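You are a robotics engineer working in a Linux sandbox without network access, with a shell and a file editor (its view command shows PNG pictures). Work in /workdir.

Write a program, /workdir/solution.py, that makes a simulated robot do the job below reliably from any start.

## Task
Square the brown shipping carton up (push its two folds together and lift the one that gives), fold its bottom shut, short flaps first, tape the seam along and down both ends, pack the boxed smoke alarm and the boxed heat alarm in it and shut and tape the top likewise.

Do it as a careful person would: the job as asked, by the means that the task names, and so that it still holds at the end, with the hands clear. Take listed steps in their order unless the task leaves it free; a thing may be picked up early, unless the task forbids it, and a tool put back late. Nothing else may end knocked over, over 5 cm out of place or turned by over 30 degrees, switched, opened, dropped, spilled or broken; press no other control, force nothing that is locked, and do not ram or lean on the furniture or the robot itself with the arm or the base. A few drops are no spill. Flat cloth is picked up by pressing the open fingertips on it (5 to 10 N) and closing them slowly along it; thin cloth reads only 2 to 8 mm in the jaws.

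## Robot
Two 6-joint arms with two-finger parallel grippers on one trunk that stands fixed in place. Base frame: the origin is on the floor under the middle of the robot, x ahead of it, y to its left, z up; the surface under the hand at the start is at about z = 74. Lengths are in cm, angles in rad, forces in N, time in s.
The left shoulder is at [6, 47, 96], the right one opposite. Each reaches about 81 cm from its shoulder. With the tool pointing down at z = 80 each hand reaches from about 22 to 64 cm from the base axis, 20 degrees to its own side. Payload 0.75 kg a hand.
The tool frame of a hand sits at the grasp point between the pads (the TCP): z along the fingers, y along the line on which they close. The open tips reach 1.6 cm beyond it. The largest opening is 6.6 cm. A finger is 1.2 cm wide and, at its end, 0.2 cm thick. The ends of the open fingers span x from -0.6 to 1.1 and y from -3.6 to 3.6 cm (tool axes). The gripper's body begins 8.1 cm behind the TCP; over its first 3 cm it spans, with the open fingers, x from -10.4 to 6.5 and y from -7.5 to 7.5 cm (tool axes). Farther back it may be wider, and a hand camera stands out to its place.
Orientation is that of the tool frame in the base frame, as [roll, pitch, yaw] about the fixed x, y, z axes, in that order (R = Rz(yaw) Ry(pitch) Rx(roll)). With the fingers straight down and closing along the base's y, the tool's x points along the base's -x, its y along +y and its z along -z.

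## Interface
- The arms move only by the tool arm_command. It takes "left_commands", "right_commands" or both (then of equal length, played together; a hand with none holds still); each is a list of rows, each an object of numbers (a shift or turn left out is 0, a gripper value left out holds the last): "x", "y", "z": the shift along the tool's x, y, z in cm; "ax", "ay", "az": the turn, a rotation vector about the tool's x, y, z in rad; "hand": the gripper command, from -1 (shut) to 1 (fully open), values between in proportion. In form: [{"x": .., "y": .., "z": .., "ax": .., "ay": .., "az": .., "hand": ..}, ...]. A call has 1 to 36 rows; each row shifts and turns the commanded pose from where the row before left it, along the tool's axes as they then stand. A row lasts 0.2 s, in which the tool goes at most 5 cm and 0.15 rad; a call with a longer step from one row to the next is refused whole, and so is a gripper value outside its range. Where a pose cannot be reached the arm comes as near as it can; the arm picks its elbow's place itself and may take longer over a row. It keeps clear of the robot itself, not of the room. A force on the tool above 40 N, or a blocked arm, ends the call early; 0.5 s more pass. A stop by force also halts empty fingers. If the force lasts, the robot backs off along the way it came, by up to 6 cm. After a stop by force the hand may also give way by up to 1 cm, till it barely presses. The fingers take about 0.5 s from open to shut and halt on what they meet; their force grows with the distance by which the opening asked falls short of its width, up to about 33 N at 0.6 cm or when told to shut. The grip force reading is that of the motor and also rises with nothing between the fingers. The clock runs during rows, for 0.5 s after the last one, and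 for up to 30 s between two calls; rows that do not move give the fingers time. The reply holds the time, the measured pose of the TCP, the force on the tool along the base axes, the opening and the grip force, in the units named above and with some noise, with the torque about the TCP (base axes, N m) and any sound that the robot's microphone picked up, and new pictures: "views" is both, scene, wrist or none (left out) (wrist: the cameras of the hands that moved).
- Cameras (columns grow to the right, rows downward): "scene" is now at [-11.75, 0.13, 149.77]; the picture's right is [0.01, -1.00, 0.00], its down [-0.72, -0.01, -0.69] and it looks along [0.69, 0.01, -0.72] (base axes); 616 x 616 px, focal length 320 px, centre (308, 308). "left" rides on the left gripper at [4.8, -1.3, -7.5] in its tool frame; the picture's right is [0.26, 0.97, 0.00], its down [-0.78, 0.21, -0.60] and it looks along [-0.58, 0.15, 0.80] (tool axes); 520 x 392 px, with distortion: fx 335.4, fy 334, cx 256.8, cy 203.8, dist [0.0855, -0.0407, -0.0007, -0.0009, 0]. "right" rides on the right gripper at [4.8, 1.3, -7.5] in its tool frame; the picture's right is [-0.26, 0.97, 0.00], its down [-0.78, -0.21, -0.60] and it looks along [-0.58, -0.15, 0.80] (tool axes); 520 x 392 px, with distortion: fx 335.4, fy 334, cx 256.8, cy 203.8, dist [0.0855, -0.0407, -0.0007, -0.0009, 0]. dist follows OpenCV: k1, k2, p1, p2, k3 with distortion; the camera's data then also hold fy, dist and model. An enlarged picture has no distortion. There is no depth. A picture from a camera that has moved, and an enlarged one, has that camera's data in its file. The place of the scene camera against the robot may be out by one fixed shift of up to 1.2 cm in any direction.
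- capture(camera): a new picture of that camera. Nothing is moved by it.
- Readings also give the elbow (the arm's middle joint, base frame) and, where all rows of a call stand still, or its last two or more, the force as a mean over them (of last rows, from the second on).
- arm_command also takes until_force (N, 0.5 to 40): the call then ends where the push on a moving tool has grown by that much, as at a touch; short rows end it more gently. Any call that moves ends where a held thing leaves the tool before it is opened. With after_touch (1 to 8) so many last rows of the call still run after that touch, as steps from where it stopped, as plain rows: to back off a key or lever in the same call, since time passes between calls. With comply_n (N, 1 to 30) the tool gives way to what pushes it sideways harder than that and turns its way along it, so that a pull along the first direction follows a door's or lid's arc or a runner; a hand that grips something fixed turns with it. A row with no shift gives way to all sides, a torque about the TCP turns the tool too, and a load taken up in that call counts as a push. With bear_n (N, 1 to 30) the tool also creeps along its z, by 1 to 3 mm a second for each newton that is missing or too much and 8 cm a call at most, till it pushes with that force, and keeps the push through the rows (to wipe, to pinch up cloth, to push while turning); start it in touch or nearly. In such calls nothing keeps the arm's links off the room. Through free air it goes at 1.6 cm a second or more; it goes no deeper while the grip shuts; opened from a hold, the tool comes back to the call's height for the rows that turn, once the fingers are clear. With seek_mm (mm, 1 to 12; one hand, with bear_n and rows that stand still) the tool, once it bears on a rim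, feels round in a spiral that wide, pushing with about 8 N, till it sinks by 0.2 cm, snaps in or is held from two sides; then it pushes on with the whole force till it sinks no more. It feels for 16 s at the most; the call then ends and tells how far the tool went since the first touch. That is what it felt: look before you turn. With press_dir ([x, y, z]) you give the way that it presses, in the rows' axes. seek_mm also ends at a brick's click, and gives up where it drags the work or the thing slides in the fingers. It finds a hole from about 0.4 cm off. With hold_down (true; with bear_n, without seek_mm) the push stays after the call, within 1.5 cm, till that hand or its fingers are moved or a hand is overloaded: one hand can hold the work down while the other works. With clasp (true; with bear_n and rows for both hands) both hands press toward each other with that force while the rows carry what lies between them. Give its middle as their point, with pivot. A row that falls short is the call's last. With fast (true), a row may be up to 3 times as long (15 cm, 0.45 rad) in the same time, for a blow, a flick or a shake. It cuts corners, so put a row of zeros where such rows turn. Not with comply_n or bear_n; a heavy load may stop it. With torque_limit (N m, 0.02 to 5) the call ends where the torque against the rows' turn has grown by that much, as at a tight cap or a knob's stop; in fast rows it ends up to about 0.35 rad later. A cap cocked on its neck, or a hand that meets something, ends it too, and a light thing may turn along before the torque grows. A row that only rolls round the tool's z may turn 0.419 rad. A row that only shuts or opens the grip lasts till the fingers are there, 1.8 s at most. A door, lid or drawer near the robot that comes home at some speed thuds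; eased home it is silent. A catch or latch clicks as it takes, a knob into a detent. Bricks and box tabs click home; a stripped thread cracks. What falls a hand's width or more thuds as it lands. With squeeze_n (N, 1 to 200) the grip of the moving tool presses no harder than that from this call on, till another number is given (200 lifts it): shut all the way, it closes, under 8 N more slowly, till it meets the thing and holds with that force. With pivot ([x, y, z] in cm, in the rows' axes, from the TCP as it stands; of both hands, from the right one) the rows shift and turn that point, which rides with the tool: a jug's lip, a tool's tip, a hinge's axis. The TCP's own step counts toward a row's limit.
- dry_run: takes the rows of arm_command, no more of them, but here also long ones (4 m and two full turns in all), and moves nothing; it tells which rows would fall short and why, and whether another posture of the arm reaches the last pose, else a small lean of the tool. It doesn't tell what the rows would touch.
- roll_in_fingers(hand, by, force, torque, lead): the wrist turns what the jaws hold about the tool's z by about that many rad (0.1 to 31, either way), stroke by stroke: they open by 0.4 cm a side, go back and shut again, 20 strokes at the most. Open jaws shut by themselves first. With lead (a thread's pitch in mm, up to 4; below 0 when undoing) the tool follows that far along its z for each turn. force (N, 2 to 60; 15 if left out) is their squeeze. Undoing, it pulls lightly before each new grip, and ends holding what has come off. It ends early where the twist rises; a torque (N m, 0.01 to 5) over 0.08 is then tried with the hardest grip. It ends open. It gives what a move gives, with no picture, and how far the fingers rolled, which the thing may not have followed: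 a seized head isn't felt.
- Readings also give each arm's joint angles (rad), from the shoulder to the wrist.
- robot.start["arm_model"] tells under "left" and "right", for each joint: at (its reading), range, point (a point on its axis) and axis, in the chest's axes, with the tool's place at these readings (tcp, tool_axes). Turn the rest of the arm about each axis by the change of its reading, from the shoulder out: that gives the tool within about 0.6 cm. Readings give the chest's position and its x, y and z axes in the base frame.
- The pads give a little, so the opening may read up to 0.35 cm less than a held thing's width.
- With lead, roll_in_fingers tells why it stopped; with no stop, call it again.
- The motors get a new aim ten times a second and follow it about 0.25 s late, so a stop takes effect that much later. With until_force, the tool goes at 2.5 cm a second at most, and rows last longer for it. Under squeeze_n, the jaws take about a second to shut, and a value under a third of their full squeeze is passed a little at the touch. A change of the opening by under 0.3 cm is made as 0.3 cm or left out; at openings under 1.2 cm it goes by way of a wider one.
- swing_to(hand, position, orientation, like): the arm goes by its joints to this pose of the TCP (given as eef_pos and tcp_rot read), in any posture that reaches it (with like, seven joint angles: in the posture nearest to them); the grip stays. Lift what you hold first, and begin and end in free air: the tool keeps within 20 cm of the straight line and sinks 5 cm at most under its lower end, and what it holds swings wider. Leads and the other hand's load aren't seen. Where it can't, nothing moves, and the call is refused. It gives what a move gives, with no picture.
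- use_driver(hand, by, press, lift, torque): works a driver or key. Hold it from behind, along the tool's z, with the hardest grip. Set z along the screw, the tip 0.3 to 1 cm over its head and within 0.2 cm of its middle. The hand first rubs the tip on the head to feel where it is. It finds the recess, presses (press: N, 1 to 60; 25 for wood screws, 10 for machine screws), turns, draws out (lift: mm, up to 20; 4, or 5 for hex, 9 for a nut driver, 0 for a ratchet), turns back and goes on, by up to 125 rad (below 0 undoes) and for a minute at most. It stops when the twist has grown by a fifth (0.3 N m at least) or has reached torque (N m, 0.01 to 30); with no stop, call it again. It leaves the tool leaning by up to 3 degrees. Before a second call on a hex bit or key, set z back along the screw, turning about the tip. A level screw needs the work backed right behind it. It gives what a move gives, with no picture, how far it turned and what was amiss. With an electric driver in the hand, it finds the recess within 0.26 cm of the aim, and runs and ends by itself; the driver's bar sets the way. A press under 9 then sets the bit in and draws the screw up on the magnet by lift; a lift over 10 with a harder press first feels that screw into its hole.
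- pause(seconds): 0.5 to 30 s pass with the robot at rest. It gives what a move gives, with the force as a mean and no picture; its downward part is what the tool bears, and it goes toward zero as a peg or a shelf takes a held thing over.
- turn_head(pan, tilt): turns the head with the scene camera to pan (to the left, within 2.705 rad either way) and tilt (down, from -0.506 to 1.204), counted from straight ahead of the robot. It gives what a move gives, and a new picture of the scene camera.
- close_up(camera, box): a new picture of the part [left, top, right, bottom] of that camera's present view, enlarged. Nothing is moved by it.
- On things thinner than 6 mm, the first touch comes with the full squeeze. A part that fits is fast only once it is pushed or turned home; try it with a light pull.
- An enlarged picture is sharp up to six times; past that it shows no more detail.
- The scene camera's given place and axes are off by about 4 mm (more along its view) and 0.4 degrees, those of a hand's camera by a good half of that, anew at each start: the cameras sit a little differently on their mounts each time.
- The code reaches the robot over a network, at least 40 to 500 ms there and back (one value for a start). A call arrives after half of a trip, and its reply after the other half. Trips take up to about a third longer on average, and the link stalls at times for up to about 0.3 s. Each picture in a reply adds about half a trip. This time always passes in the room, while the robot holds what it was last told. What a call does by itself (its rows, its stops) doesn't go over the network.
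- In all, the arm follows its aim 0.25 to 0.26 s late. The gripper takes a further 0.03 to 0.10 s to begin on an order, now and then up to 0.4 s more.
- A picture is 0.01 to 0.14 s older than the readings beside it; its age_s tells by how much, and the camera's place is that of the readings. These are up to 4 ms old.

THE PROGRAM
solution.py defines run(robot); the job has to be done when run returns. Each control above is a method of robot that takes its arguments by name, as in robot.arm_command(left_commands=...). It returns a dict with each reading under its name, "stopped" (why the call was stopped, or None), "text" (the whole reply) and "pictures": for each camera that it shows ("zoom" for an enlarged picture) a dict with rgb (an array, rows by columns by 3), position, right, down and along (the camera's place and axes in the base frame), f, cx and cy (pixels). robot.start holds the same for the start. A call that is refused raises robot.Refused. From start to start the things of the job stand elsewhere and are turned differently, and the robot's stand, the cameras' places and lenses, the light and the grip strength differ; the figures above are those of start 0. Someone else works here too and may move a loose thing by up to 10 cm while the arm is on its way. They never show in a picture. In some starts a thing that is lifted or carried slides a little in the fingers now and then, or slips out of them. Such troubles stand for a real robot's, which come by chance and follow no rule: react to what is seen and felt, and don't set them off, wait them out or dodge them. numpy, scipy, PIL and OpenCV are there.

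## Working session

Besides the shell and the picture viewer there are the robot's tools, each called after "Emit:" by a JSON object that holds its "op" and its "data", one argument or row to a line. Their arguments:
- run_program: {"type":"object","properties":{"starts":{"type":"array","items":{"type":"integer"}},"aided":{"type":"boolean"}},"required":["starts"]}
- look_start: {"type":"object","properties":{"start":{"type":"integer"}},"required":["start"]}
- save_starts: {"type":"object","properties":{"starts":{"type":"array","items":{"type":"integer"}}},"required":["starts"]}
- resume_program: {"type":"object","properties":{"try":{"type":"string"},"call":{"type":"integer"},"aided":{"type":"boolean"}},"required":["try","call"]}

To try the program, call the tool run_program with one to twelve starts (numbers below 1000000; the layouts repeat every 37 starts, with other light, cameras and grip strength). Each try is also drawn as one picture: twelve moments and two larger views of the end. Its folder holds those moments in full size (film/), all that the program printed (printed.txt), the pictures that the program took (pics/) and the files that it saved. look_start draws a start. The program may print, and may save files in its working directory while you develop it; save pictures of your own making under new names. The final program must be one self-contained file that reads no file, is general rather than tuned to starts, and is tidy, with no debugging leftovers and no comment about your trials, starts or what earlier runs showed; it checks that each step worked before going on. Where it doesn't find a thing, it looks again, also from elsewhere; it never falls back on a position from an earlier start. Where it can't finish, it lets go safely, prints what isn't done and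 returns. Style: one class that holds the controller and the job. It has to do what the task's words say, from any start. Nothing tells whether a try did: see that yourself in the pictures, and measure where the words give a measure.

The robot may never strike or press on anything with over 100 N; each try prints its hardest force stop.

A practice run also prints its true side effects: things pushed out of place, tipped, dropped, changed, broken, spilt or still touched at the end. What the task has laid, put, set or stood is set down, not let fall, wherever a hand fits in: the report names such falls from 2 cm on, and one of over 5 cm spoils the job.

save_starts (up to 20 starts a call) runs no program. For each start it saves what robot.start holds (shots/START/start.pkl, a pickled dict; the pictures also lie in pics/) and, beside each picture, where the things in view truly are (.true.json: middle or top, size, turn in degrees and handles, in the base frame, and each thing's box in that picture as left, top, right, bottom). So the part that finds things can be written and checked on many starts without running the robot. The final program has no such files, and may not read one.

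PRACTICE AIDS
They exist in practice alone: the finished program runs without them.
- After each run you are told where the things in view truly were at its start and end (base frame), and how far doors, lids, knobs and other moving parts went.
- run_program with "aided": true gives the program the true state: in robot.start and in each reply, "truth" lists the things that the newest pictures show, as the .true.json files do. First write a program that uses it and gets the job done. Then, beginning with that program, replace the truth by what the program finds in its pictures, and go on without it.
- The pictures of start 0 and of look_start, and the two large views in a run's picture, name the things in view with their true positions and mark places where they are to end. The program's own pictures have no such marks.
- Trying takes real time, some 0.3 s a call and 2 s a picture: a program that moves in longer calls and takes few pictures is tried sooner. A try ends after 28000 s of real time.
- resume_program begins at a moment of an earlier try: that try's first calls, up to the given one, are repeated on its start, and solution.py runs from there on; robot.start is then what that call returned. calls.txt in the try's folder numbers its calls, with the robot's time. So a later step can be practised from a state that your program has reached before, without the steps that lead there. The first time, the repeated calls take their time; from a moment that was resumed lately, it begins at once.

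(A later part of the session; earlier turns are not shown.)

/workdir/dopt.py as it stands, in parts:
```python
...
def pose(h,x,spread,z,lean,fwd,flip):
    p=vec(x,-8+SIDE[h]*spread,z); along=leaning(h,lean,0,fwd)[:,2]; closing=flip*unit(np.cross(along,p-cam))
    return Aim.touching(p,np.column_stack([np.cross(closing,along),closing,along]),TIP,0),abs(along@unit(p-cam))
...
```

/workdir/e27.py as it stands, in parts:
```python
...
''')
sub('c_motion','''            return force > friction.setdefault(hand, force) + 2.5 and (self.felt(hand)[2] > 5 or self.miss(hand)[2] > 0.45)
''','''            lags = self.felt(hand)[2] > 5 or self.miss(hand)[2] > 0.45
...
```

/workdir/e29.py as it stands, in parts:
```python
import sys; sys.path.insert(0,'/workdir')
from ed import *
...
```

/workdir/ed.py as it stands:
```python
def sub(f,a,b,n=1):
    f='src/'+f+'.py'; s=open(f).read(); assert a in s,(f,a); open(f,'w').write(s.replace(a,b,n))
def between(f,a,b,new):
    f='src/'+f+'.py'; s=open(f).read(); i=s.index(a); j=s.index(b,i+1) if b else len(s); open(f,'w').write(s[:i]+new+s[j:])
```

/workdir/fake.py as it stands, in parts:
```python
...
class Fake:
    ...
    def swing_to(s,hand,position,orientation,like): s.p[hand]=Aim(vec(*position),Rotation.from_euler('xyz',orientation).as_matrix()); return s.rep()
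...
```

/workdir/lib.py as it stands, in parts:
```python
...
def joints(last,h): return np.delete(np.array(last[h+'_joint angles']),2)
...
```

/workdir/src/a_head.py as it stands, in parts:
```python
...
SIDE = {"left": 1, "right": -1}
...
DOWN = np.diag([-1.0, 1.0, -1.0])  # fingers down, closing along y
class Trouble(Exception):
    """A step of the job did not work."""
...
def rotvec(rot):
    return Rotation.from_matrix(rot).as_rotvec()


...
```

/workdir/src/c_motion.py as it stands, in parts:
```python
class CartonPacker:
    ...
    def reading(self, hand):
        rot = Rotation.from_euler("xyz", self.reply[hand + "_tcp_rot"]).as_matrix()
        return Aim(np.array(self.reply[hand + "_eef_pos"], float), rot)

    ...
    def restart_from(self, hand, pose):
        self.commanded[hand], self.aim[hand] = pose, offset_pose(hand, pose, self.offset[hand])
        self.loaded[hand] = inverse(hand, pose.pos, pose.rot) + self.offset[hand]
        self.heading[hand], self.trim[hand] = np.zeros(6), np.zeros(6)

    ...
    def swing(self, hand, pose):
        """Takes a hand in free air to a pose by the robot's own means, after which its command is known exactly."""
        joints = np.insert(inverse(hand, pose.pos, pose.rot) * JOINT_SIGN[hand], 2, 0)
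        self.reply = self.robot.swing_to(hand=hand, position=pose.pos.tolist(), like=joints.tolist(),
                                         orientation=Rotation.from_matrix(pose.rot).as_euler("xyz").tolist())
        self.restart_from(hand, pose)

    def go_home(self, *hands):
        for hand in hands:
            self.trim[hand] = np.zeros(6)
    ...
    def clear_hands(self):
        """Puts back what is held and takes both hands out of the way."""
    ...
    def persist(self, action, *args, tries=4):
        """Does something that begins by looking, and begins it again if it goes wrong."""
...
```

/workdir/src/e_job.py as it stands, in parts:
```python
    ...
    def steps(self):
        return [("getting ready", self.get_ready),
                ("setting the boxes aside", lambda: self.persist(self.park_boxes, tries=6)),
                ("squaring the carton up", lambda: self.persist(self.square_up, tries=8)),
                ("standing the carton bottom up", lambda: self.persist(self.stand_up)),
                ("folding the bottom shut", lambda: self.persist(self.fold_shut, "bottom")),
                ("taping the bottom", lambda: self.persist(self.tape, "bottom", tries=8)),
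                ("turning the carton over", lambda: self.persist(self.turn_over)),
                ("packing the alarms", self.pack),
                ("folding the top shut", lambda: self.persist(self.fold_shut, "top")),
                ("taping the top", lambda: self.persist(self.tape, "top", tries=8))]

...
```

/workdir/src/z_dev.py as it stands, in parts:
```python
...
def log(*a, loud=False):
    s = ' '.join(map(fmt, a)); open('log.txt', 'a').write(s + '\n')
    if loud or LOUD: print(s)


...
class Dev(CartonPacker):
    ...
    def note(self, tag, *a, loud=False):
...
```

```bash
cd /workdir && cat > /tmp/p1.py <<'EOF'
import sys
sys.path.insert(0,'/workdir')
from ed import *
sub('c_motion','''        self.reply = self.robot.swing_to(hand=hand, position=pose.pos.tolist(), like=joints.tolist(),
                                         orientation=Rotation.from_matrix(pose.rot).as_euler("xyz").tolist())
        self.restart_from(hand, pose)''','''        try:
            self.reply = self.robot.swing_to(hand=hand, position=pose.pos.tolist(), like=joints.tolist(),
                                             orientation=Rotation.from_matrix(pose.rot).as_euler("xyz").tolist())
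        except self.robot.Refused as refusal:
            raise Trouble(f"the {hand} arm found no way") from refusal
        self.restart_from(hand, pose)''')
sub('e_job','''("getting ready", self.get_ready)''','''("getting ready", lambda: self.persist(self.get_ready))''')
EOF
python3 /tmp/p1.py; cat src/z_dev.py; cat build.py; sed -n 80,125p runs/155_start132/calls.txt 2>/dev/null || ls runs | tail -3
```

```text
# ============================================================================ DEV
import sys, base64, json, pickle, time, traceback
np.set_printoptions(precision=2, suppress=True, linewidth=170)
STATE, FIRST, LAST, NOTES, LOUD = None, 0, 99, True, False
#CONFIG


def fmt(x):
    if isinstance(x, Place): return '(%.1f %.1f %.1f|%.0f)' % (*x.origin, x.yaw)
    if isinstance(x, (float, np.floating)): return '%.2f' % x
    return str(x)


def log(*a, loud=False):
    s = ' '.join(map(fmt, a)); open('log.txt', 'a').write(s + '\n')
    if loud or LOUD: print(s)


class Counting:
    def __init__(self, robot, n):
        self._r, self.n, self.start, self.Refused, self.heard, self.T, self.pic = robot, n, robot.start, robot.Refused, [], {}, None

    def __getattr__(self, name):
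        def call(**kw):
            self.n += 1
            r = getattr(self._r, name)(**kw)
            if r.get('pictures'):
                self.pic = next(iter(r['pictures'].values())); self.truth = r.get('truth') or []
                self.T = {t['name'].replace('brown shipping carton ', ''): t for t in self.truth}
            for l in r['text'].split('\n'):
                if l.startswith('heard'):
                    self.heard.append(l[7:])
                    if set(l[7:].replace(',', ' ').split()) - {'rip', 'snap'}: log('  HEARD', self.n, l[:100], loud=True)
                elif name not in ('dry_run', 'capture', 'close_up', 'turn_head') and not l.startswith(('hardest', 'stops so', 'time', 'left_', 'right_', 'chest', 'head', 'left joints', 'right joints', 'truth')) and l.strip():
                    log('  TEXT', self.n, l[:110], loud='left the tool' not in l)
            return r
        return call


def true_place(T, name, guess):
    if name in BOXES:
        t = T['boxed ' + name]; return Place(vec(*t['centre'][:2], t['foot_top_z'][0]), guess.yaw + wrap(t['yaw'] - guess.yaw, 180))
    if name == 'tape gun':
        t = T['red tape gun']; return Place(vec(*t['centre'][:2], TABLE), t['yaw'])
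    if name == 'carton' and guess.origin[2] > 75: return true_carton(T, guess)
    t = T['inside']; p = Place(vec(*t['top'][:2], TABLE), t['yaw'] + 90)
    return Place(p.at(5.7, -8.5, 0), p.yaw)


class Dev(CartonPacker):
    def save(self, tag, **more):
        cam, name = self.robot.pic, 'g%03d_%s' % (self.robot.n, tag.replace(' ', '_'))
        cv2.imwrite(name + '.png', cam['rgb'][:, :, ::-1])
        json.dump({k: (v.tolist() if hasattr(v, 'tolist') else v) for k, v in cam.items() if k != 'rgb'} | {'truth': self.robot.truth, 'corr': self.correction.tolist(), 'tint': self.table_tint.tolist(), 'read': {k: v for k, v in self.reply.items() if k.startswith(('left', 'right'))}} | more, open(name + '.json', 'w'))

    def state(self):
        T = self.robot.T; g = lambda n, k='now': T.get(n, {}).get(k)
        try: c = fmt(true_carton(T, self.carton))
        except Exception: c = ''
        r = lambda x: '-' if x is None else '%.0f' % x
        if 'back wall' in T and 'left wall' in T and abs(g('left wall', 'centre')[2] - 88.9) > 0.5 and (g('left bottom flap') or 0) < 5: c += ' %s %s' % (np.array(g('left wall', 'centre')), np.array(g('back wall', 'centre')))
        return f"| {c} wall {r(g('left wall'))} B {' '.join(r(g(n + ' bottom flap')) for n in ('left', 'right', 'front', 'back'))} T {' '.join(r(g(n + ' top flap')) for n in ('left', 'right', 'front', 'back'))}" + self.gun_state()

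    def gun_state(self):
        t = self.robot.T.get('red tape gun')
        if not t or t['centre'][2] < 82 or 'handles' not in t: return ''
        try: K = true_carton(self.robot.T, self.carton)
        except Exception: return ''
        c, h = K.local(np.array(t['centre']))[0], K.local(np.array(t['handles'][0]))[0]
        return ' gun x %.1f tilt %s' % (c + (c - h) * 1.5, t.get('tilt'))

    def note(self, tag, *a, loud=False):
        s = ''
        if tag == 'seen':
            if isinstance(a[1], Place):
                self.save(a[0], place=[*a[1].origin, a[1].yaw])
                try:
                    t = true_place(self.robot.T, a[0], a[1]); e = (a[1].origin - t.origin)[:2]; s = 'ERR %.2f %.2f %.1f' % (*e, wrap(a[1].yaw - t.yaw))
                    if a[0] in ('carton', 'lying carton'): s += ' ' + self.state()
                except Exception: pass
        elif tag in ('tip', 'box held', 'gun held'): self.save(tag, offset=[o.tolist() for o in self.offset.values()])
        elif tag == 'still': self.save(tag, place=[*a[0].origin, a[0].yaw])
        elif tag not in ('roll', 'calibrated') and not tag.startswith('q ') and (NOTES is True or any(tag.startswith(n) for n in NOTES) or tag in ('end', 'failed', 'retry')):
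            self.look(self.carton.origin if self.carton else vec(38, -10, 80), 30); self.save(tag); s = self.state()
        log(self.robot.n, tag, *a, ' '.join(self.robot.heard), s, loud=loud); self.robot.heard.clear()

    def checkpoint(self, tag):
        st = {k: v for k, v in self.__dict__.items() if k not in ('robot', 'reply', 'overview', 'put_back', 'gun_rest', 'rises', 'seen')}
        plain = lambda v: ({'_t': type(v).__name__, 'v': tuple(v)} if isinstance(v, (Aim, Place)) else {k: plain(x) for k, x in v.items()} if isinstance(v, dict) else v)
        open('cp_%03d_%s.b64' % (self.robot.n, tag.replace(' ', '_')), 'wb').write(base64.b64encode(pickle.dumps((self.robot.n, plain(st)))))
        log('==', self.robot.n, 't=%.0f' % self.reply['time'], tag)


def true_carton(T, guess):
    yaws = [np.degrees(np.arctan2(t['axis'][1], t['axis'][0])) for n, t in T.items() if 'flap' in n and n[0] in 'fb']
    yaws = yaws or [np.degrees(np.arctan2(t['axis'][1], t['axis'][0])) + 90 for n, t in T.items() if 'flap' in n]
    yaw = guess.yaw + np.mean([wrap(y + 90 - guess.yaw, 180) for y in yaws])
    walls = {n: np.array(T[n]['centre']) for n in ('left wall', 'right wall', 'back wall', 'brown shipping carton') if n in T}
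    for a, b in (('left wall', 'right wall'), ('back wall', 'brown shipping carton')):
        if a in walls and b in walls: return Place((walls[a] + walls[b]) / 2, yaw)
    cs = []
    for n, w in walls.items():
        d = rz(yaw) @ (vec(0, 12.17, 0) if n[0] in 'lr' else vec(8.67, 0, 0))
        cs.append(min((w + d, w - d), key=lambda c: np.linalg.norm((c - guess.origin)[:2])))
    return Place(np.mean(cs, axis=0), yaw)


def run(robot):
    n, st = pickle.loads(base64.b64decode(STATE)) if STATE else (0, {})
    job = Dev(Counting(robot, n))
    rich = lambda v: ({'Aim': Aim, 'Place': Place}[v['_t']](*v['v']) if '_t' in v else {k: rich(x) for k, x in v.items()}) if isinstance(v, dict) else v
    job.__dict__.update(rich(st))
    if 'gun_rest' in st: job.gun_home = job.gun_rest
    try:
        if 'custom' in globals(): return custom(job)
        for i, (name, step) in enumerate(job.steps()):
            if FIRST <= i <= LAST:
                job.checkpoint('%d %s' % (i, name)); step()
        job.checkpoint('%d end' % (LAST + 1)); job.note('end', loud=True)
    except Exception:
        log('FAILED', repr(sys.exc_info()[1])[:200], [f'{f.name}:{f.lineno}' for f in traceback.extract_tb(sys.exc_info()[2])][1:], loud=True); job.note('failed', loud=True)
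import sys,glob,re
# build.py final | build.py [first last] [cp=run:call] [truth=0] [notes=a,b] [x=file]
parts=''.join(open(f).read() for f in sorted(glob.glob('src/[a-f]_*.py')))
a=sys.argv[1:]
if a==['final']:
    parts=re.sub(r'\n *self\.(note|checkpoint)\(.*','',parts)
    open('solution.py','w').write(parts.rstrip()+'\n'); sys.exit()
o=dict(x.split('=') for x in a if '=' in x); n=[int(x) for x in a if '=' not in x]
cfg=''
if n: cfg+='FIRST,LAST=%d,%d\n'%tuple(n)
if 'cp' in o:
    r,c=o['cp'].split(':'); f=glob.glob('runs/%s*/cp_%03d_*'%(r,int(c)))[0]; print(f); cfg+='STATE=%r\n'%open(f).read()
if 'loud' in o: cfg+='LOUD=True\n'
if 'notes' in o: cfg+='NOTES=%r\n'%[x for x in o['notes'].split(',') if x]
open('solution.py','w').write(parts+open('src/z_dev.py').read().replace('#CONFIG',cfg)+(open(o['x']).read() if 'x' in o else ''))
80 117.1 s arm_command
81 118.0 s arm_command
82 118.8 s arm_command
83 119.6 s arm_command
84 121.2 s arm_command
85 122.6 s arm_command
86 125.1 s arm_command
87 129.9 s arm_command
88 131.4 s arm_command
89 132.4 s arm_command
90 133.8 s arm_command
91 138.8 s arm_command
92 138.9 s capture
93 139.1 s close_up
94 139.3 s capture
95 139.4 s close_up
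96 139.6 s capture
97 139.8 s close_up
98 139.9 s capture
99 140.1 s close_up
100 145.0 s arm_command
101 145.8 s arm_command
102 146.6 s arm_command
103 147.3 s arm_command
104 148.2 s arm_command
105 148.2 s close_up
106 149.3 s arm_command
107 150.1 s arm_command
108 150.9 s arm_command
109 152.0 s arm_command
110 153.4 s arm_command
111 154.4 s arm_command
112 157.2 s arm_command
113 162.0 s arm_command
114 162.1 s capture
115 162.3 s close_up
116 162.5 s capture
117 162.7 s close_up
118 162.8 s capture
119 163.0 s close_up
120 163.1 s capture
121 163.3 s close_up
122 168.2 s arm_command
123 169.0 s arm_command
124 169.8 s arm_command
125 169.8 s close_up
```

```bash
cd /workdir && cat src/d_see.py; cat src/b_things.py
```

```text
    # ------------------------------------------------------------------------ looking

    def look(self, centre=None, size=0):
        """The scene, or so many centimetres all round a point of it."""
        if centre is None or self.overview is None:
            picture = self.robot.capture(camera="scene")["pictures"]["scene"]
            self.overview = View(picture, self.correction, self.table_tint)
        if centre is None:
            return self.overview
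        limit = vec(*self.overview.tint.shape[1::-1])
        half = min(size * self.overview.scale(centre), limit.min() / 2)
        middle = np.clip(self.overview.pixels(centre), half, limit - half)
        box = np.r_[middle - half, middle + half].astype(int).tolist()
        return View(self.robot.close_up(camera="scene", box=box)["pictures"]["zoom"], self.correction, self.table_tint)

    def look_at(self, shape, place, *form):
        points = np.vstack(sum(shape(UP, *form).values(), []))
        low, high = points.min(axis=0), points.max(axis=0)
        return self.look(place.at(*(low + high) / 2), np.linalg.norm(high - low) / 2 + 7)

    def look_from(self, hand):
        """What the camera of a hand at rest shows."""
        picture = self.robot.close_up(camera=hand, box=HAND_VIEW)["pictures"]["zoom"]
        read, pose = self.reading(hand), self.measured(hand)
        rot = pose.rot @ read.rot.T
        placed = {axis: rot @ picture[axis] for axis in ("right", "down", "along")}
        placed["position"] = pose.pos + rot @ (picture["position"] - read.pos)
        return View({**picture, **placed}, np.zeros(6), self.table_tint)

    def face(self, pan=0.0, tilt=1.1):
        self.reply = self.robot.turn_head(pan=pan, tilt=tilt)
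        self.overview = View(self.reply["pictures"]["scene"], self.correction, self.table_tint)

    def edge_on(self, hand, point, lean, forward_lean):
        """Shut fingertips at that point, turned so that the scene camera sees their sharp outline."""
        along = leaning(hand, lean, 0, forward_lean)[:, 2]
        closing = unit(np.cross(along, point - self.overview.position))
        return Aim.touching(point, np.column_stack([np.cross(closing, along), closing, along]), TIP, 0)

    def sight_fingertips(self):
        """Shows the fingertips to the scene camera in many postures; gives the clear sightings."""
        sightings = []
        for x, spread, z, *leans in POSTURES:
            middle = vec(x, -8, z)
            self.travel(**{hand: self.edge_on(hand, middle + vec(0, side * spread, 0), *leans)
                           for hand, side in SIDE.items()})
            view = self.look(middle, spread + 8)
            for hand in SIDE:
                pixel, match = view.fingertips(self.reading(hand))
                self.note("tip", hand, self.tool_point(hand, TIP), (pixel - view.pixels(self.tool_point(hand, TIP))) / view.scale(middle), match)
                if match > 0.75:
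                    sightings.append((hand, self.reading(hand), view, pixel))
        self.go_home(*SIDE)
        return sightings

    def calibrate(self):
        """Learns the table's colour, how the camera sits and how far the joints stand from what they read."""
        self.face()
        tint = self.overview.sample(self.overview.tint, cuboid(range(28, 54), range(-70, 10), [TABLE]))
        tint = tint[tint[:, 2] > 0.6 * np.percentile(tint[:, 2], 60)]
        self.table_tint = np.median(tint[tint[:, 1] < np.percentile(tint[:, 1], 20) + 0.03], axis=0)

        def misses(values):
            self.correction = values[:6] * CAMERA_PLAY
            self.offset = dict(zip(SIDE, values[6:].reshape(2, 6) * JOINT_PLAY))
            for hand, reading, view, pixel in sightings:
                view.correct(self.correction)
                pose = offset_pose(hand, reading, self.offset[hand])
                tip = pose.pos + pose.rot @ SEEN_TIP
                yield (view.pixels(tip) - pixel) / view.scale(tip)

        def errors(values):
            spreads = np.ravel(list(misses(values))) / 0.12
            return np.r_[spreads / (1 + spreads ** 2 / 4) ** 0.25, values]

        sightings = []
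        for _ in range(3):
            self.offset = {hand: np.zeros(6) for hand in SIDE}
            sightings += self.sight_fingertips()
            for limit in (1.0, 0.5, 0.5):
                values = least_squares(errors, np.zeros(18)).x
                sightings = [seen for seen, miss in zip(sightings, list(misses(values))) if np.hypot(*miss) < limit]
            self.note("calibrated", len(sightings), self.correction * np.repeat([1, 57.3], 3), *[57.3 * o for o in self.offset.values()], np.std(list(misses(values))))
            if all(sum(seen[0] == hand for seen in sightings) >= 7 for hand in SIDE):
                self.overview = None
                return
        raise Trouble("the fingertips were not seen clearly")

    def find(self, name, shape, spots, yaws, forms=((),), guess=None):
        """Looks for a thing where it is expected, then all over, then with the head turned; gives place and form."""
        for gaze in ((), (), (0.35, 0.95), (-0.45, 0.95)):
            if gaze:
                self.face(*gaze)
            guess = guess or self.look().search(shape, spots, yaws, forms)
            *found, share = self.look_at(shape, *guess).fit(shape, *guess) if guess else [0]
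            if gaze:
                self.face()
            self.note("seen", name, *found[:1], share, *found[1:])
            if share > 0.3 and found[0].distance(guess[0]) < 5:
                self.seen[name] = (lambda eye: shape(eye, *found[1:])), found[0]
                return found
            guess = None
        raise Trouble(f"the {name} was not found")

    def confirm(self, name):
        """Checks that a thing is where it was found, as far as the hands next to it let that be seen."""
        shape, place = self.seen[name]
        view = self.look_at(shape, place)
        best = view.fit(shape, place)[0]
        (area, share), (best_area, _) = view.cover(shape, place), view.cover(shape, best)
        self.note("still", place, best, area, best_area, share)
        leeway = 1.2 if name == "carton" else 0.5
        if share < 0.05 or best_area > min(1.1 * area + 1.5, area + 18) and best.distance(place) > leeway:
            raise Trouble(f"the {name} has been moved")

    def find_box(self, name):
        return self.find(name, box_shape(BOXES[name], self.bands[name]), BOX_SPOTS, range(0, 180, 30))[0]

    def find_fallen(self, name):
        """The place of a box or the gun if it looks more as if it had fallen over than as it should."""
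        def best(shape):
            guess = self.look().search(shape, spots, range(0, 360, 30), [()])
            return (shape, *self.look_at(shape, *guess).fit(shape, *guess)) if guess else (shape, None, 0)

        if name not in self.astray:
            return None
        if name in BOXES:
            usual, spots = box_shape(BOXES[name], self.bands[name]), BOX_SPOTS
            shapes = [fallen_box_shape(BOXES[name])]
        else:
            usual, spots, shapes = gun_shape, GUN_SPOTS, [flipped_gun_shape, *STANDING_GUNS]
        shape, place, share = max(map(best, shapes), key=lambda found: found[2])
        self.note("fallen", name, shapes.index(shape), place, share, best(usual)[2], loud=True)
        if share < max(best(usual)[2] + 0.1, 0.2):
            return None
        self.seen[name] = shape, place
        return place

    def find_gun(self):
        return self.find("tape gun", gun_shape, GUN_SPOTS, range(-180, 180, 20))[0]

    def find_tube(self, guess=None):
        """The place of the lying carton, and the angle of its short walls."""
        spots = cuboid(range(24, 60, 4), range(-44, 24, 4), [TABLE])
        tube, angle = self.find("carton", tube_shape, spots, range(-45, 46, 15), [[2], [25], [55], [88]], guess)
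        return tube, np.clip(angle, 0, 135)

    def find_carton(self, end, is_open=False):
        """Notes where the carton stands with that end up; gives how far its upper long flaps are bent in."""
        spots = cuboid(range(22, 60, 3), range(-36, 20, 3), [HINGES[end]])
        shape, bend = partial(carton_shape, hinges=HINGES[end]), 0 if is_open else 62
        place = self.carton.level(HINGES[end])
        yaws = place.yaw + np.arange(-45, 46, 15)
        self.carton, bend = self.find("carton", shape, spots, yaws, [[bend]], (place, bend))
        return bend

# ---------------------------------------------------------------------------- the things

TABLE, DECK, DECK_EDGE = 74.0, 83.3, 18.3  # the deck is the plate that carries the arms
DECK_BLOCK = Place(vec(DECK_EDGE - 25, 0, TABLE), 0), vec(50, 140, DECK - TABLE)
ARM_BLOCK = Place(SHOULDER["right"], 0).level(DECK), vec(15, 15, 20)  # the foot of the right arm
WRIST_ROOM = 21.2, -64.5  # a low right wrist is clear of the robot's body beyond this x, or beyond this y
BOARD = 0.35
LENGTH, WIDTH, HEIGHT, FLAP = 24.0, 17.0, 12.6, 8.6  # of the carton, inside
END, FLANK = LENGTH / 2 + BOARD, WIDTH / 2 + BOARD  # outer faces, from its middle
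FLAT = LENGTH + WIDTH
TUBE = HEIGHT + 2 * FLAP - 0.2
AJAR = 11  # the angle to which the short walls spring back once the flat carton has been broken open
HINGES = {"bottom": TABLE + 20.85, "top": TABLE + 12.43}  # of the short flaps, with that end up
CLASPS = {"bottom": (TABLE + TUBE / 2, 0, OPEN), "top": (TABLE + 9.3, -90, 4.4)}  # z, pitch and opening of the hands
WORK, TAPING = Place(vec(37.5, -5, TABLE), 0), Place(vec(37.5, -14.5, TABLE), 49)  # where both arms get at it
BOX, BAND = vec(10.4, 5.2, 10.4), 2.2  # the narrow faces are coloured, and a band at the top of the broad ones
SLOTS = vec(-6, -3, DECK), vec(7, -3, DECK)  # where the boxes wait
TIPPING = (3.4, 2.6), (2.5, 6.5), (1.5, 9.7), (1.5, 8.5), (-1, 8.3)  # the way of the fingers that stand a fallen box up
BOX_WEIGHT, GUN_WEIGHT = 1.7, 4.0
BOXES = {"smoke alarm": "red", "heat alarm": "blue"}

# The gun's frame: x from the handle to the roller, z along the roller; it travels toward -y.
GUN_MIDDLE, GUN_ROLLER = vec(0, 0, 2.9), vec(14.3, -5.15, 2.95)
ROLLER, TAIL = 1.05, -4.7  # its radius, and its height at the ends of a strip
HANDLE = 2.2  # as the jaws read it
HANDLE_DIP = 0.7  # by which its end lies lower when the gun is upside down
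GUN_TIP, GUN_SPAN = 15.3, 28.3  # its x, and its distance from where the end of the handle is gripped
GUN_GIVE = 0.2  # cm by which the roller yields to each newton, unseen by the joints
GUN_DRIFT = 0.018  # cm by which it strays sideways for each centimetre along the seam
GUN_GRASP = Aim(vec(-4.2, -1.69, 2.7), ry(-45) @ DOWN @ rz(180))
GUN_LANE = Place(vec(42, -43, TABLE), 22)  # free table beside the carton, where the gun can do no harm if it falls
GUN_SAG = 8  # by which it turns in the pads, until its handle lies against the palm

TIP = vec(0, 0, 1.6)
UPPER_CORNER, LOWER_CORNER = vec(-0.6, 0, 1.6), vec(0.6, 0, 1.6)  # of a leaning hand's tips


def clearance(points, place, size):
    """Distance of points from a cuboid that stands on `place`."""
    outside = np.abs(place.local(points) - size[2] / 2 * UP) - size / 2
    return (np.linalg.norm(np.maximum(outside, 0), axis=1) + np.minimum(outside.max(axis=1), 0)).min()
```

```bash
cd /workdir && python3 build.py 0 1 notes=x && grep -n "WRIST_ROOM" src/*.py && sed -n 100,230p src/a_head.py
```

```text
src/b_things.py:7:WRIST_ROOM = 21.2, -64.5  # a low right wrist is clear of the robot's body beyond this x, or beyond this y
src/e_job.py:535:            if joint_margin("right", aims) > 0.12 and (x > WRIST_ROOM[0] or y < WRIST_ROOM[1]):
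    origin: np.ndarray
    rot: np.ndarray

    @classmethod
    def held(cls, pose, grasp):
        """From the pose of the tool, and from its pose in the thing's frame."""
        rot = pose.rot @ grasp.rot.T
        return cls(pose.pos - rot @ grasp.pos, rot)

    def local(self, point):
        return (point - self.origin) @ self.rot


# ---------------------------------------------------------------------------- the arms

SHOULDER = {"left": vec(6, 47, 96), "right": vec(6, -47, 96)}
JOINT_SIGN = {"left": vec(-1, 1, 1, -1, 1, -1), "right": np.ones(6)}
JOINT_LOW = vec(-3.054, -1.815, 0.035, -3.054, 0.1, -3.054)  # the wrist bends one way only
JOINT_HIGH = vec(3.054, 1.221, 3.106, 3.054, 2.199, 3.054)
UPPER_ARM, FOREARM, HAND = vec(5.96, 0, 30), 30.0, 19.98
STIFFNESS = vec(74, 270, 280, 74, 160, 11)  # N m / rad
FRICTION = vec(2.8, 0.6, 7.1, 3.8, 4.5, 2.6) / 1000  # rad by which a moving joint trails
SHOULDER_FRICTION = 0.029  # more of it, per metre that the hand reaches out
SAG = 9.2  # weight of the hand that the controller does not make up for
OPEN = 6.6


def forward(hand, q):
    """TCP position, tool axes and Jacobian (m, rad) at the joint angles q."""
    upper = turn([0, 0, q[0]]) @ turn([0, q[1], 0])
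    lower = upper @ turn([0, q[2], 0])
    rolled = lower @ turn([0, 0, q[3]])
    rot = rolled @ turn([0, q[4], 0]) @ turn([0, 0, q[5]])
    elbow = SHOULDER[hand] + upper @ UPPER_ARM
    wrist = elbow + FOREARM * lower[:, 2]
    tcp = wrist + HAND * rot[:, 2]
    axes = np.array([UP, upper[:, 1], upper[:, 1], lower[:, 2], rolled[:, 1], rot[:, 2]])
    pivots = np.array([SHOULDER[hand]] * 2 + [elbow] + [wrist] * 3)
    return tcp, rot, np.vstack([np.cross(axes, tcp - pivots).T / 100, axes.T])


def inverse(hand, pos, rot):
    """Joint angles for a pose; out of reach, the arm is stretched toward it."""
    wrist = pos - HAND * rot[:, 2] - SHOULDER[hand]
    upper, offset = np.linalg.norm(UPPER_ARM), np.arctan2(UPPER_ARM[0], UPPER_ARM[2])
    bend = np.arccos(np.clip((wrist @ wrist - upper ** 2 - FOREARM ** 2) / (2 * upper * FOREARM), -1, 1))
    waist = np.arctan2(wrist[1], wrist[0])
    shoulder = (np.arctan2(np.hypot(*wrist[:2]), wrist[2]) - offset
                - np.arctan2(FOREARM * np.sin(bend), upper + FOREARM * np.cos(bend)))
    rest = (turn([0, 0, waist]) @ turn([0, shoulder + bend + offset, 0])).T @ rot
    return vec(waist, shoulder, bend + offset, np.arctan2(rest[1, 2], rest[0, 2]),
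               np.arccos(np.clip(rest[2, 2], -1, 1)), np.arctan2(rest[2, 1], -rest[2, 0]))


class Aim(NamedTuple):
    """A pose of the TCP, the opening, and the force and torque (N m) to exert there."""
    pos: np.ndarray
    rot: np.ndarray
    jaw: Optional[float] = None
    wrench: np.ndarray = np.zeros(6)

    @classmethod
    def touching(cls, point, rot, tip, jaw=None, force=(0, 0, 0)):
        """Puts the tool's point `tip` at `point` and pushes there with `force`."""
        lever = rot @ tip
        return cls(point - lever, rot, jaw, np.r_[force, np.cross(lever, force) / 100])

    def shifted(self, shift):
        return self._replace(pos=self.pos + shift)

    def slack(self):
        return self._replace(wrench=np.zeros(6))

    def toward(self, other, share):
        return Aim(self.pos + share * (other.pos - self.pos),
                   self.rot @ turn(share * rotvec(self.rot.T @ other.rot)), other.jaw,
                   self.wrench + share * (other.wrench - self.wrench))

    def steps_to(self, other, shift, angle):
        """How many rows it takes to the other aim, with the push changing gently, too."""
        return max(1, int(np.ceil(max(np.linalg.norm(other.pos - self.pos) / shift,
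                                      np.linalg.norm(rotvec(self.rot.T @ other.rot)) / angle,
                                      np.linalg.norm((other.wrench - self.wrench)[:3]) / 4))))


def offset_pose(hand, pose, offset):
    """Where the tool is if the joints stand that far from those of the pose."""
    return Aim(*forward(hand, inverse(hand, pose.pos, pose.rot) + offset)[:2])


def joint_margin(hand, aims):
    """How far (rad) the arm keeps from its limits and from being stretched along these aims."""
    q = np.array([inverse(hand, aim.pos, aim.rot) for aim in aims])
    if len(q) > 1 and np.abs(np.diff(q, axis=0)).max() > np.pi:
        return -1.0
    return min((q - JOINT_LOW).min(), (JOINT_HIGH - q).min(), q[:, 2].min() - 0.3)


@cache
def hand_outline(jaw):
    """Points on the outside of the gripper, in its tool frame."""
    points = []
    for share in np.linspace(0, 1, 5):
        half, thick, z = 0.6 + 2.3 * share, 0.2 + 2.5 * share, 1.6 - 6.2 * share
        points += [(x * half, y * (jaw / 2 + t), z) for x in (-1, 1) for y in (-1, 1) for t in (0, thick)]
    for xs, ys, zs in (((-2, 2), (-7.5, -4, 0, 4, 7.5), (-7.3, -9.8)), ((2, 6.3), (-2.5, 2.5), (-6.8, -9)),
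                       ((-11.5, -8, -4), (-2.7, 2.7), (-9.7, -13.8)), ((-4, 3), (-3.5, 3.5), (-16, -23))):
        points += [(x, y, z) for x in xs for y in ys for z in zs]
    return np.array(points, float)


def outline_at(aim, jaw=OPEN):
    return aim.pos + hand_outline(jaw) @ aim.rot.T


def leaning(hand, lean, roll=0, forward_lean=0):
    """Tool axes that lean toward the hand's own side; at roll 0 they close along x, camera below."""
    side = SIDE[hand]
    return ry(forward_lean) @ rx(-side * lean) @ rz(-side * (90 + roll)) @ DOWN


HOME = {hand: Aim(vec(30, side * 40, 112), leaning(hand, 20, -60)) for hand, side in SIDE.items()}
```

Emit:
{"op": "run_program", "data": {
  "starts": [127,132],
  "aided": true
}}

```text
start 127: the program ran to its end; ended at 127 s after 90 calls; force stops 0; side effects: sh smoke is still touched; sh heat is still touched; picture: runs/157_start127/film.png
truly, at the start (base frame, cm): brown shipping carton middle [31.1, -21.2, 74.2], turned -83.0 degrees; boxed smoke alarm middle [31.4, 2.4, 79.2], turned -2.0 degrees; brown shipping carton inside top [25.5, -22.0, 82.8], turned -83.0 degrees; boxed heat alarm middle [49.2, 7.4, 79.2], turned -175.0 degrees; brown shipping carton back top flap middle [43.9, -36.7, 75.2], turned to 0.0 degrees (shut 90.0, open 0.0); brown shipping carton left top flap middle [40.8, -16.4, 74.9], turned to 0.0 degrees (shut 90.0, open 0.0); brown shipping carton left wall middle [30.7, -17.7, 74.9], turned to 2.0 degrees (shut 90.0, open 0.0); brown shipping carton back wall middle [33.3, -38.1, 75.2], turned to 178.0 degrees (shut 90.0, open 0.0); brown shipping carton front top flap middle [41.7, -19.8, 74.2], turned to 0.0 degrees (shut 90.0, open 0.0); brown shipping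 carton left bottom flap middle [20.5, -19.1, 74.9], turned to 0.0 degrees (shut 90.0, open 0.0); brown shipping carton back bottom flap middle [22.8, -39.4, 75.2], turned to 0.0 degrees (shut 90.0, open 0.0); red tape gun middle [37.4, -63.8, 76.9], turned 5.0 degrees; carton leaflet middle [70.1, -18.9, 87.3], turned -90.0 degrees
truly, at the end (base frame, cm): brown shipping carton middle [31.1, -21.2, 74.2], turned -83.0 degrees; boxed smoke alarm middle [-6.2, -3.2, 88.5], turned -91.0 degrees; brown shipping carton inside top [25.5, -22.0, 82.8], turned -83.0 degrees; boxed heat alarm middle [6.5, -3.3, 88.5], turned -90.0 degrees; brown shipping carton back wall middle [33.3, -38.1, 75.2], turned to 178.0 degrees (shut 90.0, open 0.0); brown shipping carton back bottom flap middle [22.8, -39.4, 75.2], turned to 0.0 degrees (shut 90.0, open 0.0); brown shipping carton back top flap middle [43.9, -36.7, 75.2], turned to 0.0 degrees (shut 90.0, open 0.0); brown shipping carton front bottom flap middle [20.6, -22.6, 74.2], turned to 0.0 degrees (shut 90.0, open 0.0); red tape gun middle [37.4, -63.8, 76.9], turned 5.0 degrees; brown shipping carton left wall middle [30.7, -17.7, 74.9], turned to 2.0 degrees (shut 90.0, open 0.0); brown shipping carton left bottom flap middle [20.5, -19.1, 74.9], turned to 0.0 degrees (shut 90.0, open 0.0); brown shipping carton front top flap middle [41.7, -19.8, 74.2], turned to 0.0 degrees (shut 90.0, open 0.0)
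truly, parts that move: brown shipping carton back top flap turns from 90 (shut) to 0 (open) degrees: 0 at the start, 0 to 0 on the way, 0 at the end; brown shipping carton left top flap turns from 90 (shut) to 0 (open) degrees: 0 at the start, 0 to 0 on the way, 0 at the end; brown shipping carton left wall turns from 90 (shut) to 0 (open) degrees: 2 at the start, 2 to 2 on the way, 2 at the end; brown shipping carton back wall turns from 90 (shut) to 0 (open) degrees: 178 at the start, 178 to 178 on the way, 178 at the end; brown shipping carton front top flap turns from 90 (shut) to 0 (open) degrees: 0 at the start, 0 to 0 on the way, 0 at the end; brown shipping carton left bottom flap turns from 90 (shut) to 0 (open) degrees: 0 at the start, 0 to 0 on the way, 0 at the end; brown shipping carton back bottom flap turns from 90 (shut) to 0 (open) degrees: 0 at the start, 0 to 0 on the way, 0 at the end; brown shipping carton front bottom flap turns from 90 (shut) to 0 (open) degrees: 0 at the start, 0 to 0 on the way, 0 at the end
3 retry get_ready the left arm found no way  |  [ 30.7 -17.7  74.9] [ 33.3 -38.1  75.2] wall 2 B 0 - 0 0 T 0 - 0 0
90 end  |  [ 30.7 -17.7  74.9] [ 33.3 -38.1  75.2] wall 2 B 0 - 0 0 T - - 0 0

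start 132: the program ran to its end; ended at 139 s after 96 calls; force stops 0; side effects: sh smoke is still touched; sh heat is still touched; picture: runs/157_start132/film.png
truly, at the start (base frame, cm): brown shipping carton middle [40.0, -6.4, 74.2], turned -78.0 degrees; boxed smoke alarm middle [36.4, 11.9, 79.2], turned 14.0 degrees; brown shipping carton inside top [34.4, -7.6, 82.8], turned -78.0 degrees; boxed heat alarm middle [54.9, 16.3, 79.2], turned 180.0 degrees; brown shipping carton front bottom flap middle [29.6, -8.7, 74.2], turned to 0.0 degrees (shut 90.0, open 0.0); brown shipping carton left bottom flap middle [29.3, -5.2, 74.9], turned to 0.0 degrees (shut 90.0, open 0.0); brown shipping carton left wall middle [39.3, -3.0, 74.9], turned to 2.0 degrees (shut 90.0, open 0.0); brown shipping carton back bottom flap middle [33.2, -25.3, 75.2], turned to 0.0 degrees (shut 90.0, open 0.0); brown shipping carton back wall middle [43.6, -23.1, 75.2], turned to 178.0 degrees (shut 90.0, open 0.0); brown shipping carton left top flap middle [49.3, -0.9, 74.9], turned to 0.0 degrees (shut 90.0, open 0.0); brown shipping carton front top flap middle [50.4, -4.2, 74.2], turned to 0.0 degrees (shut 90.0, open 0.0); brown shipping carton back top flap middle [54.0, -20.8, 75.2], turned to 0.0 degrees (shut 90.0, open 0.0)
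truly, at the end (base frame, cm): brown shipping carton middle [40.0, -6.4, 74.2], turned -78.0 degrees; boxed smoke alarm middle [-5.6, -2.8, 88.5], turned -88.0 degrees; brown shipping carton inside top [34.4, -7.6, 82.8], turned -78.0 degrees; boxed heat alarm middle [7.5, -3.1, 88.5], turned -89.0 degrees; brown shipping carton right bottom flap middle [34.3, -28.6, 74.5], turned to -0.0 degrees (shut 90.0, open 0.0); brown shipping carton back bottom flap middle [33.2, -25.3, 75.2], turned to 0.0 degrees (shut 90.0, open 0.0); brown shipping carton right wall middle [44.3, -26.5, 74.5], turned to 2.0 degrees (shut 90.0, open 0.0); brown shipping carton back wall middle [43.6, -23.1, 75.2], turned to 178.0 degrees (shut 90.0, open 0.0); red tape gun middle [47.4, -58.8, 76.9], turned 5.0 degrees
truly, parts that move: brown shipping carton front bottom flap turns from 90 (shut) to 0 (open) degrees: 0 at the start, 0 to 0 on the way, 0 at the end; brown shipping carton left bottom flap turns from 90 (shut) to 0 (open) degrees: 0 at the start, 0 to 0 on the way, 0 at the end; brown shipping carton left wall turns from 90 (shut) to 0 (open) degrees: 2 at the start, 2 to 2 on the way, 2 at the end; brown shipping carton back bottom flap turns from 90 (shut) to 0 (open) degrees: 0 at the start, 0 to 0 on the way, 0 at the end; brown shipping carton back wall turns from 90 (shut) to 0 (open) degrees: 178 at the start, 178 to 178 on the way, 178 at the end; brown shipping carton left top flap turns from 90 (shut) to 0 (open) degrees: 0 at the start, 0 to 0 on the way, 0 at the end; brown shipping carton front top flap turns from 90 (shut) to 0 (open) degrees: 0 at the start, 0 to 0 on the way, 0 at the end; brown shipping carton back top flap turns from 90 (shut) to 0 (open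) degrees: 0 at the start, 0 to 0 on the way, 0 at the end
96 end  |  wall - B - -0 - 0 T - - - -
```

```bash
cd /workdir && cat x12.py; ls runs/157_start132/cp_*; ls runs/155_start132 | head; sed -n 60,92p runs/155_start132/calls.txt | tr '\n' ';'
```

```text
def custom(job):
    job.robot.n = 439
    job.astray.add('tape gun')
    job.carton = Place(vec(37.5,-14.5,86.4),49)
    for h in SIDE: job.restart_from(h, job.reading(h)); job.jaw[h] = None
    job.clear_hands()
    job.persist(job.tape,'top',tries=3)
    job.note('end', loud=True)
runs/157_start132/cp_000_0_getting_ready.b64
runs/157_start132/cp_048_1_setting_the_boxes_aside.b64
runs/157_start132/cp_095_2_end.b64
calls.txt
film
film.png
pics
printed.txt
solution.py
60 85.9 s arm_command;61 87.8 s arm_command;62 91.6 s arm_command;63 92.6 s arm_command;64 93.6 s arm_command;65 94.4 s arm_command;66 95.6 s arm_command;67 97.2 s arm_command;68 98.5 s arm_command;69 104.7 s arm_command;70 104.8 s capture;71 105.0 s close_up;72 105.1 s capture;73 105.3 s close_up;74 112.8 s arm_command;75 113.7 s arm_command;76 114.5 s arm_command;77 115.2 s arm_command;78 116.0 s arm_command;79 116.1 s close_up;80 117.1 s arm_command;81 118.0 s arm_command;82 118.8 s arm_command;83 119.6 s arm_command;84 121.2 s arm_command;85 122.6 s arm_command;86 125.1 s arm_command;87 129.9 s arm_command;88 131.4 s arm_command;89 132.4 s arm_command;90 133.8 s arm_command;91 138.8 s arm_command;92 138.9 s capture;
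```

```bash
cd /workdir && cat > x14.py <<'EOF'
def custom(job):
    job.robot.n = 91
    job.astray.add('heat alarm')
    for h in SIDE: job.restart_from(h, job.reading(h)); job.jaw[h] = None
    job.clear_hands()
    orig = job.plan_parking
    def pp(*a):
        r = orig(*a); log('plan', r[0], np.degrees(rotvec(r[1].rot @ DOWN.T)), r[2], loud=True); return r
    job.plan_parking = pp
    job.persist(job.park_boxes,tries=2)
    job.note('end', loud=True)
EOF
python3 build.py cp=157_start132:48 x=x14.py notes=x loud=1
```

```text
runs/157_start132/cp_048_1_setting_the_boxes_aside.b64
```

Emit:
{"op": "resume_program", "data": {
  "try": "155_start132",
  "call": 91,
  "aided": true
}}

```text
start 132: the program ran to its end; ended at 174 s after 42 calls; force stops 0; side effects: sh smoke is still touched; sh heat is still touched; sh heat was dropped, not set down; boxed heat alarm was let fall 8 cm into its place; picture: runs/158_start132/film.png
truly, at the start (base frame, cm): brown shipping carton middle [40.0, -6.4, 74.2], turned -78.0 degrees; boxed smoke alarm middle [36.4, 11.9, 79.2], turned 14.0 degrees; brown shipping carton inside top [34.4, -7.6, 82.8], turned -78.0 degrees; boxed heat alarm middle [54.9, 16.3, 79.2], turned 180.0 degrees; brown shipping carton front bottom flap middle [29.6, -8.7, 74.2], turned to 0.0 degrees (shut 90.0, open 0.0); brown shipping carton left bottom flap middle [29.3, -5.2, 74.9], turned to 0.0 degrees (shut 90.0, open 0.0); brown shipping carton left wall middle [39.3, -3.0, 74.9], turned to 2.0 degrees (shut 90.0, open 0.0); brown shipping carton back bottom flap middle [33.2, -25.3, 75.2], turned to 0.0 degrees (shut 90.0, open 0.0); brown shipping carton back wall middle [43.6, -23.1, 75.2], turned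 to 178.0 degrees (shut 90.0, open 0.0); brown shipping carton left top flap middle [49.3, -0.9, 74.9], turned to 0.0 degrees (shut 90.0, open 0.0); brown shipping carton front top flap middle [50.4, -4.2, 74.2], turned to 0.0 degrees (shut 90.0, open 0.0); brown shipping carton back top flap middle [54.0, -20.8, 75.2], turned to 0.0 degrees (shut 90.0, open 0.0)
truly, at the end (base frame, cm): brown shipping carton middle [40.4, -6.6, 74.2], turned -79.0 degrees; boxed smoke alarm middle [-5.5, -3.0, 88.5], turned -88.0 degrees; brown shipping carton inside top [34.8, -7.7, 82.8], turned -79.0 degrees; boxed heat alarm middle [21.8, -2.3, 79.2], turned -90.0 degrees; brown shipping carton left bottom flap middle [29.7, -5.2, 74.8], turned to 0.4 degrees (shut 90.0, open 0.0); brown shipping carton front bottom flap middle [30.0, -8.7, 74.2], turned to -0.0 degrees (shut 90.0, open 0.0); brown shipping carton left wall middle [39.7, -3.2, 74.9], turned to 2.0 degrees (shut 90.0, open 0.0); brown shipping carton back bottom flap middle [33.3, -25.3, 75.2], turned to 0.0 degrees (shut 90.0, open 0.0); brown shipping carton left top flap middle [49.8, -1.2, 74.9], turned to 0.0 degrees (shut 90.0, open 0.0); brown shipping carton right bottom flap middle [34.3, -28.7, 74.5], turned to -0.0 degrees (shut 90.0, open 0.0); brown shipping carton front top flap middle [50.8, -4.6, 74.2], turned to 0.1 degrees (shut 90.0, open 0.0); brown shipping carton back wall middle [43.7, -23.3, 75.2], turned to 178.0 degrees (shut 90.0, open 0.0); brown shipping carton right wall middle [44.4, -26.7, 74.5], turned to 2.0 degrees (shut 90.0, open 0.0); brown shipping carton back top flap middle [54.1, -21.2, 75.2], turned to 0.0 degrees (shut 90.0, open 0.0); red tape gun middle [47.4,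 -58.8, 76.9], turned 5.0 degrees
truly, parts that move: brown shipping carton front bottom flap turns from 90 (shut) to 0 (open) degrees: 0 at the start, -0.2 to 0 on the way, -0 at the end; brown shipping carton left bottom flap turns from 90 (shut) to 0 (open) degrees: 0 at the start, 0 to 0.6 on the way, 0.4 at the end; brown shipping carton left wall turns from 90 (shut) to 0 (open) degrees: 2 at the start, 2 to 2 on the way, 2 at the end; brown shipping carton back bottom flap turns from 90 (shut) to 0 (open) degrees: 0 at the start, 0 to 0 on the way, 0 at the end; brown shipping carton back wall turns from 90 (shut) to 0 (open) degrees: 178 at the start, 178 to 178 on the way, 178 at the end; brown shipping carton left top flap turns from 90 (shut) to 0 (open) degrees: 0 at the start, 0 to 0 on the way, 0 at the end; brown shipping carton front top flap turns from 90 (shut) to 0 (open) degrees: 0 at the start, 0 to 0.1 on the way, 0.1 at the end; brown shipping carton back top flap turns from 90 (shut) to 0 (open) degrees: 0 at the start, 0 to 0 on the way, 0 at the end
95 fallen heat alarm 0 (28.7 -3.2 74.0|88) -0.25 0.76  
99 seen smoke alarm (-5.6 -3.0 83.3|92) 0.89  ERR -0.15 -0.00 0.3
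101 seen heat alarm (20.1 -2.5 74.0|88) 0.75  ERR -1.59 -0.25 -1.5
plan left [  0.   0. 180.] (7.0 -3.0 83.3|90)
103 q arrival 0.73 [ 0.3  -0.51  0.43]  
105 q wrist [0.1  0.46 0.  ] -1.13 0.78  
106 q arrival 0.39 [0.26 0.14 0.25]  
  TEXT 108 left hand out of reach, approached as far as the arm can: row 3 (row 3: the arm would meet the robot's body; s
109 retry park_boxes a pose was out of reach  |  [39.7 -3.1 74.9] [ 43.7 -23.2  75.2] wall 2 B 0 -0 -0 0 T 0 - 0 0
117 fallen heat alarm 0 (28.6 -2.8 74.0|88) -0.25 0.74  
121 seen smoke alarm (-5.6 -3.0 83.3|92) 0.89  ERR -0.14 0.00 0.2
123 seen heat alarm (20.1 -2.5 74.0|88) 0.74  ERR -1.64 -0.24 -1.6
plan left [  0.   0. 180.] (7.0 -3.0 83.3|90)
125 q arrival 0.25 [-0.03 -0.25 -0.05]  
129 q wrist [0.2  0.42 0.  ] -1.38 0.77  
130 q arrival 0.21 [-0.07 -0.18  0.07]  
  TEXT 132 left hand out of reach, approached as far as the arm can: row 3 (row 3: the arm would meet the robot's body; s
FAILED Trouble('a pose was out of reach') ['custom:1922', 'persist:773', 'park_boxes:1057', 'park:1032', 'take_box:975', 'move:599', 'play:565', 'after_stop:576']
133 failed  |  [39.7 -3.2 74.9] [ 43.7 -23.3  75.2] wall 2 B 0 -0 -0 0 T 0 - 0 0
```

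```bash
cd /workdir && ls runs/158_start132 runs/158_start132/pics | head -70; cat vs.py; grep -n "def box_shape" -A32 src/b_vision.py
```

```text
runs/158_start132:
calls.txt
film
film.png
g099_smoke_alarm.json
g099_smoke_alarm.png
g101_heat_alarm.json
g101_heat_alarm.png
g109_retry.json
g109_retry.png
g121_smoke_alarm.json
g121_smoke_alarm.png
g123_heat_alarm.json
g123_heat_alarm.png
g133_failed.json
g133_failed.png
log.txt
pics
printed.txt
solution.py

runs/158_start132/pics:
113_scene.json
113_scene.png
114_zoom.json
114_zoom.png
115_scene.json
115_scene.png
116_zoom.json
116_zoom.png
117_scene.json
117_scene.png
118_zoom.json
118_zoom.png
119_scene.json
119_scene.png
120_zoom.json
120_zoom.png
121_scene.json
121_scene.png
122_zoom.json
122_zoom.png
126_zoom.json
126_zoom.png
131_zoom.json
131_zoom.png
137_scene.json
137_scene.png
138_zoom.json
138_zoom.png
139_scene.json
139_scene.png
140_zoom.json
140_zoom.png
141_scene.json
141_scene.png
142_zoom.json
142_zoom.png
143_scene.json
143_scene.png
144_zoom.json
144_zoom.png
145_scene.json
145_scene.png
146_zoom.json
146_zoom.png
152_zoom.json
152_zoom.png
157_zoom.json
157_zoom.png
import sys,glob,cv2,numpy as np
# vs.py cols size pattern... -> m.png
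cols,size=int(sys.argv[1]),int(sys.argv[2]); ims=[]
for p in sys.argv[3:]:
    for f in sorted(glob.glob('runs/'+p+'*.png')):
        im=cv2.resize(cv2.imread(f),(size,size),interpolation=cv2.INTER_AREA); im=(255*(im/255.)**0.7).astype(np.uint8)
        cv2.putText(im,f.split('/')[-1][:-4],(3,14),0,0.45,(0,255,255),1); ims.append(im)
while len(ims)%cols: ims.append(ims[0]*0)
cv2.imwrite('m.png',np.vstack([np.hstack(ims[i:i+cols]) for i in range(0,len(ims),cols)]))
27:def box_shape(colour, band):
28-    x, y, z = BOX / vec(2, 2, 1)
29-
30-    def shape(eye):
31-        sides = [cuboid([end], (-y, y), (0, z)) for end in (-x, x) if eye[0] / end > 1]
32-        return {colour: [cuboid((-x, x), (-y, y), (z - band, z))] + sides}
33-    return shape
34-
35-
36-def fallen_box_shape(colour):
37-    """A box on one of its broad faces, its top toward y."""
38-    x, z, y = BOX / vec(2, 1, 2)
39-
40-    def shape(eye):
41-        sides = [cuboid([end], (-y, y), (0, z)) for end in (-x, x) if eye[0] / end > 1]
42-        sides += [cuboid((-x, x), [end], (0, z)) for end in (-y, y) if eye[1] / end > 1]
43-        return {colour: [cuboid((-x, x), (y - BAND, y), [z])] + sides, "white": [cuboid((-x, x), (-y, y - BAND), [z])]}
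44-    return shape
45-
46-
47-def cylinder(x, y, radius, zs):
48-    return np.array([(x + radius * cos(a), y + radius * sin(a), z) for z in zs for a in range(0, 360, 15)])
49-
50-
51-def gun_shape(eye):
52-    handle = np.array([(x, -1.69 + 1.2 * cos(a), 2.9 + 1.8 * sin(a))
53-                       for x in (-15.35, -2.2) for a in range(0, 360, 30)])
54-    roll, roller = cylinder(3.8, 0.92, 5.35, (0.55, 5.35)), cylinder(*GUN_ROLLER[:2], 1.1, (0.55, 5.35))
55-    if abs(unit(eye)[2]) < 0.3:  # edge on
56-        return {"handle": [handle], "tape": [np.vstack([roll, roller])]}
57-    return {"handle": [handle], "roll": [roll]}
58-
59-
```

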